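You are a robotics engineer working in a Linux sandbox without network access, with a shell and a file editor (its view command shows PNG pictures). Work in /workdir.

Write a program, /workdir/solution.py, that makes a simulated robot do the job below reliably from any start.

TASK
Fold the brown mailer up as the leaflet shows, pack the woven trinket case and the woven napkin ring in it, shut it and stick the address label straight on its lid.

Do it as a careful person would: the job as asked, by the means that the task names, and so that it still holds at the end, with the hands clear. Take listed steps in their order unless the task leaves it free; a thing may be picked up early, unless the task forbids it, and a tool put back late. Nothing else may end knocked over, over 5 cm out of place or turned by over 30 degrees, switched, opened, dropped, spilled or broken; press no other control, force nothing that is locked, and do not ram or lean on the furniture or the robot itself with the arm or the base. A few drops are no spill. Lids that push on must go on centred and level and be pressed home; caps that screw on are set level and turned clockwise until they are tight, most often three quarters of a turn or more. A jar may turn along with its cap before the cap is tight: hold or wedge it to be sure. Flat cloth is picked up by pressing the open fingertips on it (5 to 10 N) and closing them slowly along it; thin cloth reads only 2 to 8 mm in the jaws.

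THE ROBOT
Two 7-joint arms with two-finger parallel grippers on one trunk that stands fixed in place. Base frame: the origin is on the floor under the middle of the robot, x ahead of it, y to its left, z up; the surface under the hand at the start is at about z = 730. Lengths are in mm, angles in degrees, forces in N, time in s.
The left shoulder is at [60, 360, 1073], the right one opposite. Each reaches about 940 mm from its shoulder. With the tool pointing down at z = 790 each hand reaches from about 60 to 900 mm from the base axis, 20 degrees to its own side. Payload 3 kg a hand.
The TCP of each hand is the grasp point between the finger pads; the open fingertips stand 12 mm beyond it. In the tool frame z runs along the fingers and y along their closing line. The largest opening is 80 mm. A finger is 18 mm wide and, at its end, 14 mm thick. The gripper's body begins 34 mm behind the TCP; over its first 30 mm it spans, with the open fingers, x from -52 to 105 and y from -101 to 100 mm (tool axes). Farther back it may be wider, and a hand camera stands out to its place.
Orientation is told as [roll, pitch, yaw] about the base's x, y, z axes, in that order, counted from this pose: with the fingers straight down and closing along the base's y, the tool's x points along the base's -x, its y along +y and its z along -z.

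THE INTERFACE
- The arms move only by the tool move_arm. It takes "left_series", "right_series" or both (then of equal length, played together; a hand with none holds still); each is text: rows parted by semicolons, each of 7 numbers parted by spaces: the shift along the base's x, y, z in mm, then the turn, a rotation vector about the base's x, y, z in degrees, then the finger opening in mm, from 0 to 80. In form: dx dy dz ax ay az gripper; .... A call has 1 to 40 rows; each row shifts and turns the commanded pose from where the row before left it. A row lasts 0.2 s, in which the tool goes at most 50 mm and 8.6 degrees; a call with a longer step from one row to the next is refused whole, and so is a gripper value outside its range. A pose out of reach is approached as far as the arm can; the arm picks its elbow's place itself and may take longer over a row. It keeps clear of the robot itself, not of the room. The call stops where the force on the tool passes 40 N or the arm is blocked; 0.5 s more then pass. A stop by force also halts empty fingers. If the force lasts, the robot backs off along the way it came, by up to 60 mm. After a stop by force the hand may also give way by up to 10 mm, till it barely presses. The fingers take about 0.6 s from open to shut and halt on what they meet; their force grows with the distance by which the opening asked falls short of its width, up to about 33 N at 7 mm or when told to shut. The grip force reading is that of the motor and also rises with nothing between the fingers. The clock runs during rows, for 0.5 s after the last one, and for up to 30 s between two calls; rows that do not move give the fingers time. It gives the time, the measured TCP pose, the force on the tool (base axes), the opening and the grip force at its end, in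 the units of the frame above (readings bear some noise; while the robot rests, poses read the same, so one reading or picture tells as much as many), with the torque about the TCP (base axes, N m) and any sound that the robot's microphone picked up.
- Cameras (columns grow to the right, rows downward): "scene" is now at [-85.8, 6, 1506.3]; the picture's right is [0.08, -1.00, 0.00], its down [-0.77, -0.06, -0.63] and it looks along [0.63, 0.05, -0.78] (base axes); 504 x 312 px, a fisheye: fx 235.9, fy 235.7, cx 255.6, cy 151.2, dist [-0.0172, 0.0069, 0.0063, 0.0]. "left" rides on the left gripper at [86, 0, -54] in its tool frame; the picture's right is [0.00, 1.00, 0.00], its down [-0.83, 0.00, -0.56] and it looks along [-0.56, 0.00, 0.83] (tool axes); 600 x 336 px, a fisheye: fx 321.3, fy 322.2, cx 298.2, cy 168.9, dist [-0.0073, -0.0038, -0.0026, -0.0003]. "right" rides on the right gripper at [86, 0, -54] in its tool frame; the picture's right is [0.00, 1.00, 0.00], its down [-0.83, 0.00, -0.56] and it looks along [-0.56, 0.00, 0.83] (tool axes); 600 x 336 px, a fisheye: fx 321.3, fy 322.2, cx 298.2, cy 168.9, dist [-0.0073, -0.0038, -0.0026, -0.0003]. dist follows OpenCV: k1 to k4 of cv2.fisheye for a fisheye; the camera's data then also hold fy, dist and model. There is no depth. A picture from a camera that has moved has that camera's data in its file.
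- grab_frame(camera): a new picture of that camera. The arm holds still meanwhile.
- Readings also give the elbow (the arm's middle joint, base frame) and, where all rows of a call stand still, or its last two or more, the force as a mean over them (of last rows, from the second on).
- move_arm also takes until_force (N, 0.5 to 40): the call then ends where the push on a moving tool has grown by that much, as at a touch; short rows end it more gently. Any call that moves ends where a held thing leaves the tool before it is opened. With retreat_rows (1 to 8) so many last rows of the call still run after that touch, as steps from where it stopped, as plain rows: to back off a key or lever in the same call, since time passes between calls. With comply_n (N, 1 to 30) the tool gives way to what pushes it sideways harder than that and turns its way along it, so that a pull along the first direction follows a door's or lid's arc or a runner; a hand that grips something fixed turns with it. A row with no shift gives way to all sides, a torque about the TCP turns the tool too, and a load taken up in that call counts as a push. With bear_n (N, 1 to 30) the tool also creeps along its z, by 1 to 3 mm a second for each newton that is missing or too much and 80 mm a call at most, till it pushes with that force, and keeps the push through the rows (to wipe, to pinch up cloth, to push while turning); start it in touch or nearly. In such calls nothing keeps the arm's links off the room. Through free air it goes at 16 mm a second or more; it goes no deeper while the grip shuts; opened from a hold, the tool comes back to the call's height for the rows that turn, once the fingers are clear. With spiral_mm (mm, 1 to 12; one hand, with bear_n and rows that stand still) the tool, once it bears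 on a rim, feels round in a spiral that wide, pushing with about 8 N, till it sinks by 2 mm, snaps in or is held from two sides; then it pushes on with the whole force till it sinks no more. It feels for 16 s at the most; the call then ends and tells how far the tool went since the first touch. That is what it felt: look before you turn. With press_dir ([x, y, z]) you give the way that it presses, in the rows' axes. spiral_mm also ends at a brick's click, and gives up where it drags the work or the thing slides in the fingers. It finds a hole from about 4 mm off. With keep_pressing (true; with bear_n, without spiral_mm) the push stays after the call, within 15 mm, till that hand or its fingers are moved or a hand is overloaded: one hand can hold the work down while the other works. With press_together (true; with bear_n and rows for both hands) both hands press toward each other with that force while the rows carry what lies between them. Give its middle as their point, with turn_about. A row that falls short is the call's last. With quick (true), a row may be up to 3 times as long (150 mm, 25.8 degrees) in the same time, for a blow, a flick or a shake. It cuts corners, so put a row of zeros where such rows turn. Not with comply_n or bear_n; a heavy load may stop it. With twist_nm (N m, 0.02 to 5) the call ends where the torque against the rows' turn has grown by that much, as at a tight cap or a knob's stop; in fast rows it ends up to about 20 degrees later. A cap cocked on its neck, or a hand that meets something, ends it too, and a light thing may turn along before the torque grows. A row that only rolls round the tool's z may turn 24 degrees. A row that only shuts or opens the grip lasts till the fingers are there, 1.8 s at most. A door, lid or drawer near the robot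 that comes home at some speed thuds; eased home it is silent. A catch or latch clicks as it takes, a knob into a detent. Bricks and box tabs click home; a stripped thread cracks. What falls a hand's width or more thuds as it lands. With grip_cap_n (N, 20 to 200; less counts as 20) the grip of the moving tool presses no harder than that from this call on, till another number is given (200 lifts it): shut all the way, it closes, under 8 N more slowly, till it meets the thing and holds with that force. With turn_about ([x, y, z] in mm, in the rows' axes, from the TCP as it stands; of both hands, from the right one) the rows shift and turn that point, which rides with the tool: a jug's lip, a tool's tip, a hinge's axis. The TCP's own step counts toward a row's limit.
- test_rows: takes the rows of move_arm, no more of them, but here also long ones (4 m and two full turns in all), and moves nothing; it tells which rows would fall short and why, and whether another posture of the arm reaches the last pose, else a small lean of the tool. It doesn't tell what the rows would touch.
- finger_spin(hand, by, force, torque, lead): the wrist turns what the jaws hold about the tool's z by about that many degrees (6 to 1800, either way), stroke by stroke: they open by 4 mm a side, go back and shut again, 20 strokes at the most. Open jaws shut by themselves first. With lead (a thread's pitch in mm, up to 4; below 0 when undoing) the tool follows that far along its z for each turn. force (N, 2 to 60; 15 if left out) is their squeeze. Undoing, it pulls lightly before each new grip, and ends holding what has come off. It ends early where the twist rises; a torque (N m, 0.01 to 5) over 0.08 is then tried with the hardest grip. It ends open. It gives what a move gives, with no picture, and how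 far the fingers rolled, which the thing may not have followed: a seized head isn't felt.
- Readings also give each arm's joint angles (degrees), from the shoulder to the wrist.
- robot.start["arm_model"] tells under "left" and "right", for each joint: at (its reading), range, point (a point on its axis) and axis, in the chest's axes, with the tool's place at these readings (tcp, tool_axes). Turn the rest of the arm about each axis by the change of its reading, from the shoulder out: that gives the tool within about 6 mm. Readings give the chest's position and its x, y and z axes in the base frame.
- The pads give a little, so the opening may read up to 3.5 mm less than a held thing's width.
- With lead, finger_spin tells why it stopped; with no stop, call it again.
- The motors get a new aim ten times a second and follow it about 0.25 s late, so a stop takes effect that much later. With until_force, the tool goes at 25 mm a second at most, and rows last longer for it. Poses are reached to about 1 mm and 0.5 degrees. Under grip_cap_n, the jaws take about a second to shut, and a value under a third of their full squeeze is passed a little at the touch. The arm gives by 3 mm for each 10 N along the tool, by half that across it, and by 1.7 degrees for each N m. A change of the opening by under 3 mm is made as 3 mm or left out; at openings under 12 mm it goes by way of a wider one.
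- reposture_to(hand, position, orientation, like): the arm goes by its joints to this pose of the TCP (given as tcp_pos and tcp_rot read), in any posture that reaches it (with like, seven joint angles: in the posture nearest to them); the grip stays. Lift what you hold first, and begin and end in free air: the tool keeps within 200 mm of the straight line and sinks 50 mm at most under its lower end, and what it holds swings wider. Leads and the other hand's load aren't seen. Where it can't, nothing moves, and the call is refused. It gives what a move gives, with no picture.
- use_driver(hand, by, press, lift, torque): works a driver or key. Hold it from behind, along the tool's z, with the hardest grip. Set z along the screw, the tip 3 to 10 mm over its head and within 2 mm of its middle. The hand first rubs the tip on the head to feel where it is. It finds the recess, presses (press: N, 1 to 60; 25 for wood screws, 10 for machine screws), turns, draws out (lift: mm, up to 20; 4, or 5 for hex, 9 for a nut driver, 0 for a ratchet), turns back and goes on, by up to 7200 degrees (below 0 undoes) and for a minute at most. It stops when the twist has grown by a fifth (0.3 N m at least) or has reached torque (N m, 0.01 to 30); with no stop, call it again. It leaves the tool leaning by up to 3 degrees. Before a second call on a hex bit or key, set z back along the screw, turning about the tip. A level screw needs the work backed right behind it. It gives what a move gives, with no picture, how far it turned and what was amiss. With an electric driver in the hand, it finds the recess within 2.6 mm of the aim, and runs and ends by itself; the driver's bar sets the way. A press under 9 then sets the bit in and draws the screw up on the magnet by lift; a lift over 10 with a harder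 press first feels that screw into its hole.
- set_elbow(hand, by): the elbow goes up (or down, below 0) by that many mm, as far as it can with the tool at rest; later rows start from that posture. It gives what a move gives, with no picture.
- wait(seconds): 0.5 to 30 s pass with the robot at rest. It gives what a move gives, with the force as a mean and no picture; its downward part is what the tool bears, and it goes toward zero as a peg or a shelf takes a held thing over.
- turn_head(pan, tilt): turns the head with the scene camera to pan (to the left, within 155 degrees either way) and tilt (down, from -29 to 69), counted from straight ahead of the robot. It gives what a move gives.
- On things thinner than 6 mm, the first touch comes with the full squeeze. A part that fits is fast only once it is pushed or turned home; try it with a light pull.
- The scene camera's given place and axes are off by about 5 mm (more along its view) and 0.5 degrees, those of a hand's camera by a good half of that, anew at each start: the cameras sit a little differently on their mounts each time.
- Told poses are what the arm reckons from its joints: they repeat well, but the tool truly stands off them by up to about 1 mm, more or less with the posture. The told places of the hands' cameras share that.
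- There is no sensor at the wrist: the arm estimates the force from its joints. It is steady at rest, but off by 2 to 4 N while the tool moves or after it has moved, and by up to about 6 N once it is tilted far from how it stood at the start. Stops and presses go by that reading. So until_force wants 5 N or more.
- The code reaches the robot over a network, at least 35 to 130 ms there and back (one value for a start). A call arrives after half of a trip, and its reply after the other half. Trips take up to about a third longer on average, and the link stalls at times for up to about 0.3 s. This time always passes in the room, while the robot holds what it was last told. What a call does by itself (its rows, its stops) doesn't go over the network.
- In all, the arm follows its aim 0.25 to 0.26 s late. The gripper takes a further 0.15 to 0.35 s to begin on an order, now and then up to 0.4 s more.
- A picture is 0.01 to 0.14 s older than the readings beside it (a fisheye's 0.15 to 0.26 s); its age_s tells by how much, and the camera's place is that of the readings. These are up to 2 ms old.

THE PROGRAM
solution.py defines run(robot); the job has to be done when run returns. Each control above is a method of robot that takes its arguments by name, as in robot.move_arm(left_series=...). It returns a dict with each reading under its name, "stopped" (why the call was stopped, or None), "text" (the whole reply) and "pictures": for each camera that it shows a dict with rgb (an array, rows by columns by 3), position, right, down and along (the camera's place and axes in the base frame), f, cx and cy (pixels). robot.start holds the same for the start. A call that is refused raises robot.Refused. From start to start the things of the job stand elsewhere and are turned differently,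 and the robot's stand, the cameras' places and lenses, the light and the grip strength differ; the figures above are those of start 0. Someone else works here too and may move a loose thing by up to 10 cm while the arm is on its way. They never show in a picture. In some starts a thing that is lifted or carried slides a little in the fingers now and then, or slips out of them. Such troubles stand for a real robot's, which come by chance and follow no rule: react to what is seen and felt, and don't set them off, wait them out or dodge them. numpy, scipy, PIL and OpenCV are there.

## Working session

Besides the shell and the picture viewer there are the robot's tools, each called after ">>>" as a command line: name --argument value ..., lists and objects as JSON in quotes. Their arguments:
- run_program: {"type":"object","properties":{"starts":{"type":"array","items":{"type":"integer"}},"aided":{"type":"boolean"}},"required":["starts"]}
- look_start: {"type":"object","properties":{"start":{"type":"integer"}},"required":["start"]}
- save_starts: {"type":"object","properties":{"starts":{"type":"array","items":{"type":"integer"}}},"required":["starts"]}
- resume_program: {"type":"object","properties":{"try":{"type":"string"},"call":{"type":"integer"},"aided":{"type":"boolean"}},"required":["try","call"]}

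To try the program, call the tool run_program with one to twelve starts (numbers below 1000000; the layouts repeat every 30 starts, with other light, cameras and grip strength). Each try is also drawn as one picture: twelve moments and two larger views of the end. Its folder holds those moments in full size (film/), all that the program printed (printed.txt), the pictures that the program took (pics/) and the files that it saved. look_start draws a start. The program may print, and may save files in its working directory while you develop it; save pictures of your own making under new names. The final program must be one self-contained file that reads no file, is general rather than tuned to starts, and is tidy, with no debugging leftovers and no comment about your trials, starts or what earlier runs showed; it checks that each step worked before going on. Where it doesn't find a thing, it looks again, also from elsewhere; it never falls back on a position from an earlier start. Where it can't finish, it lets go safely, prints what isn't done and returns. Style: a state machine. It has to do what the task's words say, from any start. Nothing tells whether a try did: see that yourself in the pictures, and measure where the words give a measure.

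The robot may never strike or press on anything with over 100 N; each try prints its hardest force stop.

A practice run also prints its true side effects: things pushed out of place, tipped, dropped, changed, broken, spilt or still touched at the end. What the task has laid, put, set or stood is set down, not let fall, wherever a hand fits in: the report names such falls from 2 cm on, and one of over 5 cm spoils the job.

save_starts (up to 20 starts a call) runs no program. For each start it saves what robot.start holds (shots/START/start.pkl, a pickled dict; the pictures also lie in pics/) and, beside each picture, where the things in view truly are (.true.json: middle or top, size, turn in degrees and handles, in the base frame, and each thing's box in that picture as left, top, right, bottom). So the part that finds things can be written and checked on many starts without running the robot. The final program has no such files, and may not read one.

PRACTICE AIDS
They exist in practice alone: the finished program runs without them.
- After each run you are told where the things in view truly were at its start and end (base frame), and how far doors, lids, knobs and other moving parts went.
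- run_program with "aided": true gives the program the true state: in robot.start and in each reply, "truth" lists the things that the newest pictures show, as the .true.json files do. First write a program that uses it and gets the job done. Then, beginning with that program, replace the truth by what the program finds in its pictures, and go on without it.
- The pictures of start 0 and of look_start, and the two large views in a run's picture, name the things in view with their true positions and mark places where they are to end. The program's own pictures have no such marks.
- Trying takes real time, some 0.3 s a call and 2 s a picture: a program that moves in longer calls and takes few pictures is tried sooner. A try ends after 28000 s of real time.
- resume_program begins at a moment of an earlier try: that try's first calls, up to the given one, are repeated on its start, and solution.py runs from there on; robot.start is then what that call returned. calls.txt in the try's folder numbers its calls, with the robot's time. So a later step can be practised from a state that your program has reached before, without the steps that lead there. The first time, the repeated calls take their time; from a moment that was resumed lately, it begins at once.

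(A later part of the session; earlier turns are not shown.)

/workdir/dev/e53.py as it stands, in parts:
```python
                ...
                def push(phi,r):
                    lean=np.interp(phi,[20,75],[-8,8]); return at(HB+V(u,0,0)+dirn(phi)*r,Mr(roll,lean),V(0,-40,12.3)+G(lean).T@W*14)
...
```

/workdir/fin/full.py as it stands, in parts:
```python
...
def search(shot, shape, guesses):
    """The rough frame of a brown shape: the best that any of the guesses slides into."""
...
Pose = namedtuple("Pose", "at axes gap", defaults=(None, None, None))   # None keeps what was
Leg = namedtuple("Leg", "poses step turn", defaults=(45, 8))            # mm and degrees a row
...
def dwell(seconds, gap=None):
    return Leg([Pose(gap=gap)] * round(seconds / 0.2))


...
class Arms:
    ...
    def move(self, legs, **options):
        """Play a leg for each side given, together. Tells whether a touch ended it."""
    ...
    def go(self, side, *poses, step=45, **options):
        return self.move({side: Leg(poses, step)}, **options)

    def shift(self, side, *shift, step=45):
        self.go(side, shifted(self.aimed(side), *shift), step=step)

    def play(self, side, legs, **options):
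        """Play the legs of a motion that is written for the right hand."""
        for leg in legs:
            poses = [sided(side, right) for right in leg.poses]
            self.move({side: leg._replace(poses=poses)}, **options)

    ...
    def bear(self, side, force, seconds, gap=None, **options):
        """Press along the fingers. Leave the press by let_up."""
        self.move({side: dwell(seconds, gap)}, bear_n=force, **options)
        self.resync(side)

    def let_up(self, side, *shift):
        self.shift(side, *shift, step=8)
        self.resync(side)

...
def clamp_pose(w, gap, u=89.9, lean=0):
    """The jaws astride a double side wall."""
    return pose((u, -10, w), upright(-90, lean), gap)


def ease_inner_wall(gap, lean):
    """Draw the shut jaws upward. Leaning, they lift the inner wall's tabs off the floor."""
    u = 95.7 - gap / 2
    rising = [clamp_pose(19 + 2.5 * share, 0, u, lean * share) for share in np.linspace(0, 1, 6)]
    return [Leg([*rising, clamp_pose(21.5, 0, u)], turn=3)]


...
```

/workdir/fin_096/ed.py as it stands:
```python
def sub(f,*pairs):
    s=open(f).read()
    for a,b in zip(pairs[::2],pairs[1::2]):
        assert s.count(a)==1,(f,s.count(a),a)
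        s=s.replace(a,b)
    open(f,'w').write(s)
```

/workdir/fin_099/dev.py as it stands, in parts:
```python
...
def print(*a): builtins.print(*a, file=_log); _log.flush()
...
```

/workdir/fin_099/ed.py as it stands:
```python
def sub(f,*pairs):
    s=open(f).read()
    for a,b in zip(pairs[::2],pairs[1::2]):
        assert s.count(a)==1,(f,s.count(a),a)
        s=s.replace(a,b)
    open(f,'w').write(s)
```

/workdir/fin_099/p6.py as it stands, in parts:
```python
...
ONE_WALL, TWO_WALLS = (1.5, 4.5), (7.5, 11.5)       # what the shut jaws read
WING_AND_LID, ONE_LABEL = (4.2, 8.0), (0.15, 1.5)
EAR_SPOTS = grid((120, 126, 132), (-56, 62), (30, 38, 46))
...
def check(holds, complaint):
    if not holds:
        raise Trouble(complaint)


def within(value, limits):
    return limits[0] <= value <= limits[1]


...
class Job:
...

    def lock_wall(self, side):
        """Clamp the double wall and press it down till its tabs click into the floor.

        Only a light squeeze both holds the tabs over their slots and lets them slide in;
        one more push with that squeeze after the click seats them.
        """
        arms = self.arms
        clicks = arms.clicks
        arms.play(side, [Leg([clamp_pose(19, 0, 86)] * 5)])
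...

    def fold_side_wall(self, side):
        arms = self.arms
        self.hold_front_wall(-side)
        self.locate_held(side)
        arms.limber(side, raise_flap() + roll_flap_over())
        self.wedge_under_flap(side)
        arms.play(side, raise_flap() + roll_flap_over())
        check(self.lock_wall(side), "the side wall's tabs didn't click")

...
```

```bash
cd /workdir/runs; awk '/== left_wall/{p=1} p' 100_start155/log.txt | sed 's/ J\[.*//' | cut -c1-170 | head -90; grep -n "fit" 100_start155/log.txt | tail -6
```

```text
== left_wall call 131 t244 cpu7 [ 14   4 -10 127   2  53 -87] [ 37  34  10 128  -8   9 -38]
132 t246 locate_he l[-199,-9,181] g79.9 F[-1,0,0] |  
   fit 134 L1 ['left'] q0.96 [488.3 133.2 -90. ] moved [-0.5 -0.8  0.3] err [ 2.8 -0.7  0. ]
   ease -45 20
   ease -30 19
   ease -15 17
   ease 0 16
   ease 15 16
   ease 30 18
   ease 45 17
   ease 60 17
135 test every row is in reach
136 t249 wedge_und l[-258,-14,87] g0.0 F[1,-1,-2] |  
137 t251 wedge_und l[-238,-14,8] g0.0 F[0,1,1] r[69,-53,30] g2.8 F[0,-1,3] | mailer[489,134,746,-90,9] Router=9 
138 t253 wedge_und l[-211,-14,8] g0.0 F[-1,-1,0] |  
139 t255 wedge_und r[65,-53,26] g2.8 F[3,-2,3] | mailer[489,135,732,-90,0] Linner=6 Louter=10 Ltop=6 Router=1 
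140 t259 fold_side l[-109,-15,93] g0.0 F[-1,-1,-2] | Louter=83 
141 t261 fold_side l[-229,-14,116] g0.0 F[0,0,0] | back=77 Linner=1 Ltop=1 
142 t264 fold_side l[-232,-8,52] g48.3 F[-5,1,4] | Louter=39 
143 t267 fold_side l[-139,-9,95] g49.7 F[0,0,1] | Linner=20 Louter=76 Ltop=13 
144 t269 fold_side l[-99,-9,92] g49.6 F[-2,-1,0] | Linner=29 Louter=91 Ltop=21 
145 t271 fold_side l[-86,-9,65] g69.4 F[-1,-1,1] | LbackEar=93 LfrontEar=95 Linner=38 Ltop=49 
146 t273 fold_side l[-83,-9,36] g66.4 F[0,1,3] | LbackEar=96 LfrontEar=92 Linner=53 Ltop=70 
147 t274 fold_side l[-84,-10,22] g38.4 F[1,1,3] | LbackEar=89 Linner=83 Ltop=65 
148 t275 fold_side l[-86,-10,20] g23.9 F[0,-1,3] | Linner=99 Ltop=62 
149 t278 lock_wall l[-89,-9,20] g9.7 F[-9,2,4] | mailer[489,132,731,-90,0] Linner=120 Ltop=57 
150 t280 lock_wall l[-91,-9,21] g9.0 F[-2,1,-1] |  
151 t281 lock_wall l[-89,-9,17] g18.2 F[-1,-1,4] | mailer[489,135,731,-90,0] Linner=116 Ltop=52 
152 t283 bear l[-88,-8,16] g18.3 F[-1,-6,19] | Linner=106 Ltop=63 
153 t285 bear l[-88,-9,16] g18.3 F[1,-1,6] |  
154 t287 lock_wall l[-91,-9,16] g10.6 F[-3,-2,4] | back=80 Linner=115 
155 t290 bear l[-91,-9,16] g11.1 F[-8,-7,30] |  
156 t292 bear l[-91,-8,15] g11.1 F[-5,-7,28] | Linner=110 Ltop=68 
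157 t294 bear l[-91,-8,15] g11.2 F[-5,-7,28] |  
158 t296 bear l[-91,-8,15] g11.2 F[-8,-7,31] |  
159 t299 bear l[-91,-8,15] g11.1 F[-5,-7,28] |  
160 t302 bear l[-90,-8,15] g14.1 F[-3,-6,27] |  
161 t304 lock_wall l[-91,-8,16] g18.1 F[2,-1,-1] | LfrontEar=89 Linner=106 Ltop=65 
162 t305 let_up l[-89,-9,16] g18.1 F[0,0,1] | Linner=102 
163 t307 lock_wall l[-90,-10,16] g18.1 F[0,1,0] | Linner=107 Ltop=63 
164 t309 bear l[-89,-10,14] g18.1 F[1,-7,19] | Linner=95 Ltop=75 
165 t310 bear l[-90,-10,15] g18.1 F[2,-3,5] |  
166 t313 lock_wall l[-91,-10,15] g13.9 F[-1,-4,5] | Linner=102 Ltop=72 
167 t315 bear l[-91,-10,15] g13.7 F[-6,-11,30] |  
168 t317 bear l[-91,-10,15] g13.7 F[-6,-12,30] |  
169 t319 bear l[-91,-10,15] g13.7 F[-6,-9,29] |  
170 t322 bear l[-91,-10,15] g13.6 F[-6,-9,29] |  
171 t324 bear l[-91,-10,15] g13.6 F[-6,-9,29] |  
172 t327 bear l[-91,-9,15] g14.0 F[-2,-9,29] |  
173 t329 lock_wall l[-91,-9,16] g18.3 F[1,1,0] | Ltop=68 !! stopped in row 1 (left hand): the held thing left the tool; the commanded pose is now the measured one 
174 t330 lock_wall l[-91,-9,16] g18.3 F[0,0,2] |  
175 t331 let_up l[-91,-10,26] g18.6 F[3,0,-2] | Ltop=63 
176 t332 lock_wall l[-90,-10,16] g18.3 F[2,-1,1] | Linner=106 
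177 t334 bear l[-90,-10,14] g18.3 F[0,-8,19] | Linner=93 Ltop=77 
178 t336 bear l[-90,-9,15] g18.5 F[2,-3,6] |  
179 t338 lock_wall l[-90,-9,15] g15.8 F[0,-3,7] | Linner=98 Ltop=74 
180 t340 bear l[-90,-9,15] g15.5 F[-2,-7,28] |  
181 t343 bear l[-90,-9,15] g15.5 F[-2,-7,28] |  
182 t345 bear l[-90,-9,15] g15.5 F[-3,-8,30] |  
183 t347 bear l[-90,-9,15] g15.5 F[-2,-7,28] |  
184 t349 bear l[-90,-9,15] g15.5 F[-2,-8,30] |  
185 t352 bear l[-90,-9,15] g15.7 F[-2,-7,28] |  
186 t354 lock_wall l[-91,-9,15] g18.5 F[1,-1,4] | Linner=104 Ltop=71 
187 t355 let_up l[-90,-10,16] g18.8 F[2,-1,-2] | Linner=101 
188 t357 lock_wall l[-90,-10,16] g18.8 F[1,-1,0] | Linner=104 Ltop=66 
189 t359 bear l[-89,-9,14] g18.6 F[2,-4,18] | Linner=92 Ltop=78 
190 t360 bear l[-89,-10,15] g18.8 F[3,-1,5] |  
191 t363 lock_wall l[-90,-9,15] g15.4 F[0,-2,6] | Linner=98 Ltop=74 
192 t365 bear l[-90,-9,15] g15.3 F[-3,-6,27] |  
193 t367 bear l[-90,-9,15] g15.1 F[-3,-7,30] |  
194 t370 bear l[-90,-9,15] g15.1 F[-3,-6,27] |  
195 t372 bear l[-90,-9,15] g15.0 F[-3,-7,30] |  
196 t374 bear l[-90,-9,15] g15.0 F[-3,-7,30] |  
197 t377 bear l[-90,-9,15] g15.4 F[-2,-7,27] |  
198 t380 lock_wall l[-90,-9,16] g17.9 F[0,-1,4] | Linner=102 Ltop=70 
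199 t381 let_up l[-90,-10,16] g17.9 F[0,-1,0] |  
200 t382 lock_wall l[-90,-9,17] g17.9 F[1,0,0] |  
201 t384 bear l[-89,-9,14] g18.1 F[1,-6,20] | Linner=92 Ltop=78 
202 t386 bear l[-89,-9,14] g17.9 F[3,-1,4] |  
203 t388 lock_wall l[-90,-9,15] g15.3 F[-2,0,5] | Linner=99 Ltop=74 
204 t390 bear l[-90,-9,15] g15.3 F[-5,-7,29] |  
205 t393 bear l[-90,-9,15] g15.3 F[-5,-7,29] |  
206 t395 bear l[-90,-9,14] g15.3 F[-5,-7,29] |  
207 t397 bear l[-90,-9,14] g15.1 F[-5,-7,30] |  
208 t399 bear l[-90,-9,14] g15.1 F[-4,-7,28] |  
209 t402 bear l[-90,-9,15] g15.3 F[-4,-7,29] |  
210 t404 lock_wall l[-91,-9,16] g13.9 F[1,-1,-1] | Linner=106 Ltop=68 !! stopped in row 1 (left hand): the held thing left the tool; the commanded pose is now the measure
211 t405 lock_wall l[-91,-9,16] g18.3 F[0,-1,1] | Linner=103 
212 t406 let_up l[-90,-9,26] g18.5 F[2,-2,0] | Ltop=64 
213 t408 lock_wall l[-91,-10,17] g18.3 F[3,1,0] |  
58:   fit 51 BLANK ['left', 'right'] q0.82 [415.   62.1 -90.1] moved [-0.8  0.2 -0.3] err [ 0.9  0.  -0.1]
81:   fit 73 R1 ['right'] q0.68 [487.  136.4 -89.9] moved [-1.4  1.   0.1] err [-1.4 -0.   0.1]
110:   fit 94 R1 ['right'] q0.98 [488.3 136.7 -90. ] moved [-0.4  1.3 -0.1] err [-0.7  1.3  0. ]
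123:   fit 106 L1 ['left'] q0.71 [488.1 132.8 -90.2] moved [ 3.9 -0.1 -0.2] err [ 3.2 -0.9 -0.2]
152:   fit 127 L1 ['left'] q0.97 [489.1 132.8 -90.3] moved [ 0.   0.9 -0.2] err [ 2.2 -0.9 -0.3]
160:   fit 134 L1 ['left'] q0.96 [488.3 133.2 -90. ] moved [-0.5 -0.8  0.3] err [ 2.8 -0.7  0. ]
```

```bash
cd /workdir/runs; awk '/== left_wall/{p=1} p' 100_start177/log.txt | sed 's/ J\[.*//' | cut -c1-150 | grep -E "lock_wall|bear|==|fit|let_up"
```

```text
== left_wall call 197 t321 cpu13 [  7   7  -3 124   1  54 -88] [ 36  35  10 126  -9  10 -38]
   fit 200 L1 ['left'] q0.95 [504.5 135.7 -90.6] moved [-0.2  0.5  0. ] err [ 1.3  2.5 -0.6]
216 t355 lock_wall l[-89,-9,20] g8.6 F[-6,2,1] | Linner=121 
217 t357 lock_wall l[-91,-9,21] g8.6 F[1,0,-4] |  
218 t358 lock_wall l[-89,-10,17] g18.9 F[0,-2,3] | Linner=118 Ltop=52 
219 t360 bear l[-89,-9,17] g18.9 F[-1,-8,21] | Linner=109 Ltop=61 
220 t362 bear l[-89,-9,17] g18.9 F[2,0,3] | back=80 Ltop=64 
221 t364 lock_wall l[-90,-9,16] g9.0 F[-3,0,3] | Linner=117 
222 t366 bear l[-90,-9,16] g9.0 F[-6,-8,29] |  
223 t368 bear l[-90,-8,16] g9.0 F[-6,-9,29] |  
224 t371 bear l[-90,-8,16] g9.0 F[-6,-8,29] |  
225 t373 bear l[-90,-8,16] g9.0 F[-6,-8,29] |  
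226 t375 bear l[-90,-8,16] g9.0 F[-6,-6,28] |  
227 t378 bear l[-89,-7,15] g13.0 F[-3,-5,28] | Linner=107 Ltop=70 
228 t381 lock_wall l[-89,-8,17] g18.3 F[1,0,-2] | Ltop=65 
229 t382 let_up l[-90,-9,16] g18.3 F[2,1,0] | Linner=100 Ltop=72 
230 t383 lock_wall l[-90,-11,16] g18.3 F[2,-2,0] | Linner=104 Ltop=67 
231 t385 bear l[-89,-11,15] g18.3 F[-2,-11,24] | Linner=96 Ltop=76 
232 t387 bear l[-89,-11,15] g18.3 F[1,-4,6] |  
233 t389 lock_wall l[-91,-10,16] g9.0 F[-3,-1,6] | Linner=112 Ltop=68 
234 t391 bear l[-91,-10,16] g9.0 F[-6,-8,27] |  
235 t394 bear l[-91,-9,16] g9.0 F[-3,-8,27] |  
236 t396 bear l[-91,-9,16] g9.0 F[-4,-6,29] |  
237 t398 bear l[-90,-9,16] g9.0 F[-4,-6,28] |  
238 t400 bear l[-90,-9,16] g9.0 F[-4,-6,28] |  
239 t403 bear l[-89,-9,14] g13.0 F[-2,-6,27] | back=83 Linner=92 Ltop=87 !! heard: click 
240 t405 lock_wall l[-89,-9,14] g18.3 F[0,-1,-2] | back=88 
241 t406 let_up l[-90,-11,14] g18.3 F[0,0,-2] |  
242 t408 lock_wall l[-90,-10,16] g18.3 F[0,0,-1] |  
243 t409 bear l[-88,-9,14] g18.3 F[1,-5,22] | Linner=89 Ltop=90 
244 t411 bear l[-89,-10,14] g18.3 F[1,1,4] |  
245 t414 lock_wall l[-91,-9,14] g9.2 F[-2,-2,4] |  
246 t416 bear l[-91,-9,14] g9.2 F[-4,-7,27] |  
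247 t419 bear l[-90,-9,14] g13.2 F[-3,-6,26] |  
248 t421 lock_wall l[-90,-8,14] g18.3 F[0,-1,-1] |  
249 t422 let_up l[-91,-10,14] g18.3 F[0,0,-1] |  
250 t423 lock_wall l[-90,-10,14] g30.2 F[0,-1,-2] |  
251 t424 lock_wall l[-90,-11,84] g30.2 F[-1,-1,-1] |  
== right_wall call 251 t424 cpu14 [ 32  14 -13 146   9  21  10] [ 35  35  10 126  -9  10 -38]
   fit 267 R1 ['right'] q0.93 [504.3 137.7 -90.8] moved [-2.  -0.1 -0.2] err [-0.7 -0.7 -0.8]
283 t474 lock_wall r[90,-9,21] g8.8 F[10,-1,10] | Rinner=110 Rtop=70 
284 t476 lock_wall r[91,-10,21] g8.8 F[0,1,0] |  
285 t478 lock_wall r[89,-11,16] g18.1 F[-2,0,1] | Rinner=97 Rtop=75 
286 t480 bear r[89,-10,15] g17.8 F[3,-6,20] |  
287 t482 bear r[89,-10,15] g18.3 F[-2,-2,6] |  
288 t484 lock_wall r[91,-10,16] g9.2 F[4,-1,8] | Rinner=110 Rtop=71 
289 t486 bear r[91,-9,13] g9.2 F[11,-8,30] | Rinner=92 Rtop=89 !! heard: click 
290 t488 bear r[91,-9,13] g9.2 F[10,-8,28] |  
291 t491 bear r[89,-8,13] g13.2 F[8,-6,29] | Rinner=87 Rtop=92 
292 t493 lock_wall r[90,-7,15] g18.3 F[2,0,1] |  
293 t494 let_up r[89,-9,14] g18.3 F[2,2,5] |  
294 t496 lock_wall r[89,-9,15] g30.2 F[1,2,3] |  
295 t498 lock_wall r[90,-10,82] g30.2 F[-1,-1,0] | front=89 
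```

```bash
cd /workdir/fin; cat > /tmp/e1.py <<'EOF'
from ed import sub
s=open('p6.py').read()
a=s.index("    def lock_wall(self, side):"); b=s.index("    def fold_side_wall(self, side):")
new='''    def clamp_wall(self, side, widest):
        """Shut the jaws on the double wall and ease its tabs over the floor where they catch."""
        arms = self.arms
        for lean in (0, 8, 0, 8, 0, 11, 0, 11, 0):
            arms.play(side, ease_inner_wall(arms.gap(side), lean))
            if arms.gap(side) < widest:
                break

    def push_wall(self, side, force, seconds, gap=None):
        """As the tabs snap in, the force may pass the arm's limit; that only ends the push."""
        with contextlib.suppress(Trouble):
            self.arms.bear(side, force, seconds, gap)

    def squeeze_wall(self, side, gap):
        """Flatten the wall's top, and bring the tabs over their slots with a light squeeze."""
        arms = self.arms
        arms.play(side, [Leg([clamp_pose(20, 18)] * 3 + [clamp_pose(16, 18)])])
        self.push_wall(side, 20, 1.2)
        self.push_wall(side, 5, 1.2)
        arms.move({side: dwell(1.4, gap)})
        if arms.gap(side) > OVER_SLOTS:
            self.clamp_wall(side, OVER_SLOTS)
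            arms.move({side: dwell(1.4, gap)})
            arms.play(side, [Leg([clamp_pose(17, gap, 90.5)], 2)])

    def lock_wall(self, side):
        """Press the double wall down till its tabs click into the floor.

        Only a light squeeze both holds the tabs over their slots and lets them slide in;
        one more push with that squeeze after the click seats them.
        """
        arms = self.arms
        clicks = arms.clicks
        arms.play(side, [Leg([clamp_pose(19, 0, 86)] * 5)])
        self.clamp_wall(side, TWO_WALLS[1])
        check(within(arms.gap(side), TWO_WALLS), "the inner wall isn't folded in")
        for gap in (7.5, 7, 8, 6.5, 7.5, 8.5) * 2:
            self.squeeze_wall(side, gap)
            for _ in range(4):
                if arms.clicks == clicks:
                    self.push_wall(side, 29, 1.6)
            seated = arms.clicks > clicks
            self.push_wall(side, 29, 1.6)
            self.push_wall(side, 28, 2.4, gap=13)
            arms.go(side, Pose(gap=18))
            arms.let_up(side, 0, 0, 12)
            if seated:
                break
        arms.go(side, Pose(gap=30))
        arms.shift(side, 0, 0, 70)
        return arms.clicks > clicks

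'''
s=s[:a]+new+s[b:]
s=s.replace("WING_AND_LID, ONE_LABEL =","OVER_SLOTS = 9.8            # a double wall that reads wider has its tabs beside their slots\nWING_AND_LID, ONE_LABEL =")
open('p6.py','w').write(s)
EOF
PYTHONPATH=. python3 /tmp/e1.py; ./mk pack 1 100_start155/state_131.pkl; ls ../runs/100_start155/*.pkl
python3 - <<'EOF'
import glob,re
for d in sorted(glob.glob('/workdir/runs/0[89]*_start*/log.txt')):
    L=open(d).read().split('\n')
    out=[]
    for i,l in enumerate(L):
        if ' lock_wall ' in l and ' bear ' in L[i-1] and ' bear ' in L[i-2] and ' bear ' not in L[i-3] and ' bear ' in L[i+1]:
            g=re.search(r'([lr])\[.*? g([\d.]+)',l); j=i+1; c='-'
            while ' bear ' in L[j]:
                if 'click' in L[j]: c=str(j-i)
                j+=1
            out.append('%s%s:%s'%(g.group(1),g.group(2),c))
    if out: print(d.split('/')[-2],' '.join(out))
EOF
```

```text
../runs/100_start155/state_0.pkl
../runs/100_start155/state_131.pkl
../runs/100_start155/state_15.pkl
../runs/100_start155/state_28.pkl
../runs/100_start155/state_45.pkl
../runs/100_start155/state_6.pkl
../runs/100_start155/state_70.pkl
../runs/100_start155/state_94.pkl
084_start31 l9.0:- l9.2:6 r9.2:1
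084_start33 l9.3:6
084_start41 l9.6:- l9.3:2 r9.3:1
084_start48 l8.8:- l9.1:6 r9.4:1
084_start49 l9.6:- l9.2:6 r9.2:1
085_start35 l9.3:6 r12.2:1
085_start36 l9.1:6 r9.3:1
085_start37 l9.1:6 r9.1:1
085_start52 l9.2:5
085_start62 l9.1:6 r9.1:1
085_start63 l9.2:6 r9.2:1
086_start37 l8.9:- l9.1:3 r9.1:1
086_start42 l9.2:6 r9.3:-
086_start45 l9.3:2 r9.3:-
086_start52 l9.5:- l9.2:4 r9.5:-
086_start62 l9.1:4 r12.2:- r9.1:1
087_start38 l9.2:6 r9.2:1
087_start39 l9.2:6 r13.7:- r9.2:1
087_start43 l9.9:- l9.3:4 r9.3:1
087_start44 l9.2:4 r9.2:1
087_start46 l9.2:6 r9.2:1
087_start50 l9.8:4 r11.3:- r9.4:1
087_start51 l9.1:6 r9.4:1
087_start55 l9.2:3 r9.5:1
088_start34 l9.0:- l9.2:6 r9.2:1
088_start40 l9.2:4 r9.2:1
088_start56 l9.1:6 r9.4:1
088_start57 l9.1:6 r9.3:1
088_start58 l9.0:- l9.4:2 r9.4:1
088_start60 l9.6:3 r12.5:- r9.4:1
088_start61 l9.2:6 r9.4:-
088_start69 l9.3:5 r9.3:1
089_start40 l9.0:- l9.2:2 r9.2:-
089_start54 l9.1:6 r9.4:1
089_start57 l9.2:4 r9.3:1
089_start59 l9.4:2 r9.4:1
091_start107 l9.7:4 r12.6:- r10.5:- r9.2:1
095_start107 r9.4:-
```

>>> resume_program --try "100_start155" --call 131

```text
start 155: the program ran to its end; ended at 418 s after 97 calls; force stops 0; side effects: none; picture: runs/101_start155/film.png
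truly, at the start (base frame, mm): brown mailer middle [484.0, 20.0, 731.0], turned -114.0 degrees; woven trinket case middle [609.0, 377.0, 741.0], turned -122.0 degrees; brown mailer inside top [487.0, 18.0, 733.0], turned -114.0 degrees; woven napkin ring middle [515.0, 342.0, 740.0], turned 43.0 degrees; address label middle [628.0, -258.0, 805.0], turned -77.0 degrees; brown mailer right back ear middle [509.0, -115.0, 731.0], turned to 0.0 degrees (shut 90.0, open 0.0); brown mailer right outer wall middle [434.0, -92.0, 731.0], turned to -0.0 degrees (shut 90.0, open 0.0); brown mailer right wall top middle [421.0, -121.0, 731.0], turned to -0.0 degrees (shut 90.0, open 0.0); brown mailer right lid wing middle [586.0, -139.0, 731.0], turned to 0.0 degrees (shut 90.0, open 0.0); brown mailer right inner wall middle [408.0, -149.0, 731.0], turned to -0.0 degrees (shut 90.0, open 0.0); brown mailer back wall middle [557.0, -13.0, 731.0], turned to -0.0 degrees (shut 90.0, open 0.0); brown mailer lid middle [628.0, -45.0, 731.0], turned to -0.0 degrees (shut 90.0, open 0.0); brown mailer right front ear middle [366.0, -51.0, 731.0], turned to -0.0 degrees (shut 90.0, open 0.0); label feeder middle [670.0, -248.0, 767.0], turned -77.0 degrees; brown mailer left inner wall middle [560.0, 188.0, 731.0], turned to -0.0 degrees (shut 90.0, open 0.0); brown mailer front wall middle [411.0, 52.0, 731.0], turned to 0.0 degrees (shut 90.0, open 0.0)
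truly, at the end (base frame, mm): brown mailer middle [487.0, 136.0, 731.0], turned -90.0 degrees; woven trinket case middle [609.0, 377.0, 741.0], turned -122.0 degrees; brown mailer inside top [491.0, 136.0, 733.0], turned -90.0 degrees; woven napkin ring middle [551.0, 480.0, 740.0], turned 43.0 degrees; address label middle [628.0, -258.0, 805.0], turned -77.0 degrees; brown mailer left wall top middle [487.0, 226.0, 788.0], turned to 90.7 degrees (shut 90.0, open 0.0); brown mailer left inner wall middle [487.0, 222.0, 761.0], turned to 88.5 degrees (shut 90.0, open 0.0); brown mailer left outer wall middle [487.0, 229.0, 760.0], turned to 89.5 degrees (shut 90.0, open 0.0); brown mailer left lid wing middle [540.0, 239.0, 839.0], turned to -0.7 degrees (shut 90.0, open 0.0); brown mailer front wall middle [435.0, 136.0, 760.0], turned to 89.0 degrees (shut 90.0, open 0.0); brown mailer lid middle [540.0, 136.0, 838.0], turned to 0.3 degrees (shut 90.0, open 0.0); brown mailer back wall middle [539.0, 136.0, 760.0], turned to 89.4 degrees (shut 90.0, open 0.0); brown mailer tuck flap middle [540.0, 136.0, 913.0], turned to 0.0 degrees (shut 90.0, open 0.0); brown mailer right wall top middle [488.0, 46.0, 788.0], turned to 92.4 degrees (shut 90.0, open 0.0); brown mailer right front ear middle [458.0, 46.0, 759.0], turned to 89.4 degrees (shut 90.0, open 0.0); brown mailer right inner wall middle [488.0, 49.0, 761.0], turned to 86.9 degrees (shut 90.0, open 0.0)
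truly, parts that move: brown mailer right back ear turns from 90 (shut) to 0 (open) degrees: 0 at the start, 0 to 147.6 on the way, 89.4 at the end; brown mailer right outer wall turns from 90 (shut) to 0 (open) degrees: -0 at the start, -0 to 90.5 on the way, 89.5 at the end; brown mailer right wall top turns from 90 (shut) to 0 (open) degrees: -0 at the start, -0 to 98.1 on the way, 92.4 at the end; brown mailer right lid wing turns from 90 (shut) to 0 (open) degrees: 0 at the start, -0.8 to 0.8 on the way, 0.7 at the end; brown mailer right inner wall turns from 90 (shut) to 0 (open) degrees: -0 at the start, -0 to 110.4 on the way, 86.9 at the end; brown mailer back wall turns from 90 (shut) to 0 (open) degrees: -0 at the start, -0 to 138.6 on the way, 89.4 at the end; brown mailer lid turns from 90 (shut) to 0 (open) degrees: -0 at the start, -0 to 5.2 on the way, 0.3 at the end; brown mailer right front ear turns from 90 (shut) to 0 (open) degrees: -0 at the start, -0 to 156.9 on the way, 89.4 at the end
```

```bash
cd /workdir/runs; awk '/== left_wall/{p=1} p' 101_start155/log.txt | sed 's/ J\[.*//' | cut -c1-150 | grep -E "lock_wall|bear|==|fit|let_up|squeeze|clamp"
```

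```text
== left_wall call 131 t244 cpu1 [ 14   4 -10 127   2  53 -87] [ 37  34  10 128  -8   9 -38]
   fit 134 L1 ['left'] q0.95 [488.3 133.1 -90. ] moved [-0.4 -0.7  0.3] err [ 2.9 -0.7 -0. ]
149 t277 lock_wall l[-89,-9,20] g9.8 F[-9,1,5] |  
150 t279 clamp_wal l[-92,-9,20] g9.0 F[-1,0,0] |  
151 t281 squeeze_w l[-90,-9,17] g18.3 F[2,-2,4] |  
152 t283 bear l[-89,-9,16] g18.3 F[1,-5,18] |  
153 t284 bear l[-89,-9,16] g18.3 F[1,0,6] |  
154 t287 squeeze_w l[-91,-9,16] g9.5 F[-3,-2,7] |  
155 t289 bear l[-91,-8,16] g9.7 F[-5,-7,28] |  
156 t291 bear l[-91,-8,15] g9.9 F[-4,-7,28] |  
157 t294 bear l[-91,-8,15] g10.2 F[-5,-8,30] |  
158 t296 bear l[-91,-8,14] g10.4 F[-4,-7,28] |  
159 t298 bear l[-91,-8,13] g10.2 F[-6,-4,29] |  !! heard: click 
160 t301 bear l[-90,-7,13] g13.2 F[-3,-5,26] |  
161 t303 lock_wall l[-90,-8,13] g18.3 F[-1,0,-1] |  
162 t304 let_up l[-89,-10,14] g18.3 F[-1,0,-2] |  
163 t306 squeeze_w l[-90,-9,16] g18.3 F[1,-1,1] |  
164 t308 bear l[-90,-9,13] g18.3 F[0,-4,21] |  
165 t309 bear l[-90,-9,13] g18.3 F[0,0,5] |  
166 t312 squeeze_w l[-92,-8,13] g9.5 F[-3,-1,6] |  
167 t314 bear l[-91,-8,13] g9.5 F[-4,-6,30] |  
168 t317 bear l[-91,-8,13] g13.4 F[-4,-6,27] |  
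169 t319 lock_wall l[-91,-8,13] g17.5 F[1,-2,0] |  
170 t320 let_up l[-90,-9,14] g17.5 F[1,0,-2] |  
171 t322 lock_wall l[-90,-9,14] g29.5 F[1,0,-2] |  
172 t323 lock_wall l[-90,-10,84] g29.5 F[1,0,0] |  
== right_wall call 172 t323 cpu1 [ 37  12 -17 148  11  20  10] [ 37  34  10 128  -8   9 -38]
   fit 188 R1 ['right'] q1.00 [490.1 136.2 -90. ] moved [-3.   1.8 -0. ] err [-0.2  1.1 -0. ]
204 t374 lock_wall r[86,-11,20] g19.9 F[1,-1,3] |  
205 t376 clamp_wal r[86,-10,21] g19.0 F[2,0,1] |  
206 t378 clamp_wal r[89,-10,20] g9.2 F[8,0,0] |  
207 t380 squeeze_w r[89,-11,16] g18.5 F[-1,-1,2] |  
208 t382 bear r[89,-10,14] g18.3 F[4,-8,21] |  
209 t383 bear r[89,-10,14] g18.8 F[-1,-3,5] |  
210 t386 squeeze_w r[89,-10,15] g14.4 F[2,-3,6] |  
211 t388 clamp_wal r[91,-10,18] g9.1 F[4,0,-5] |  
212 t390 squeeze_w r[90,-10,19] g9.4 F[4,-1,-3] |  
213 t392 squeeze_w r[91,-10,16] g9.4 F[0,0,2] |  
214 t394 bear r[90,-9,13] g9.9 F[6,-6,28] |  !! heard: click 
215 t396 bear r[90,-9,13] g9.9 F[6,-6,28] |  
216 t399 bear r[89,-9,13] g12.7 F[4,-6,28] |  
217 t401 lock_wall r[89,-9,14] g17.8 F[0,1,1] |  
218 t402 let_up r[90,-9,14] g17.8 F[0,2,5] |  
219 t404 lock_wall r[90,-10,14] g29.8 F[1,1,3] |  
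220 t405 lock_wall r[91,-11,83] g29.8 F[1,-1,-2] |  
```

```bash
cd /workdir/fin; cat > /tmp/e1.py <<'EOF'
from ed import sub
sub('p6.py', "As the tabs snap in, the force may pass the arm's limit; that only ends the push.", "A hard push may pass the arm's force limit for a moment; that only ends it.")
EOF
PYTHONPATH=. python3 /tmp/e1.py; ./mk final; python3 /tmp/unused.py; awk 'length>100' ../solution.py; wc -l ../solution.py; grep -n "DEV\|open(" ../solution.py; cp -r /workdir/fin /workdir/fin_102; uptime
```

```text
2055 ../solution.py
 10:25:31 up 22:18,  0 users,  load average: 0.01, 0.00, 0.00
```

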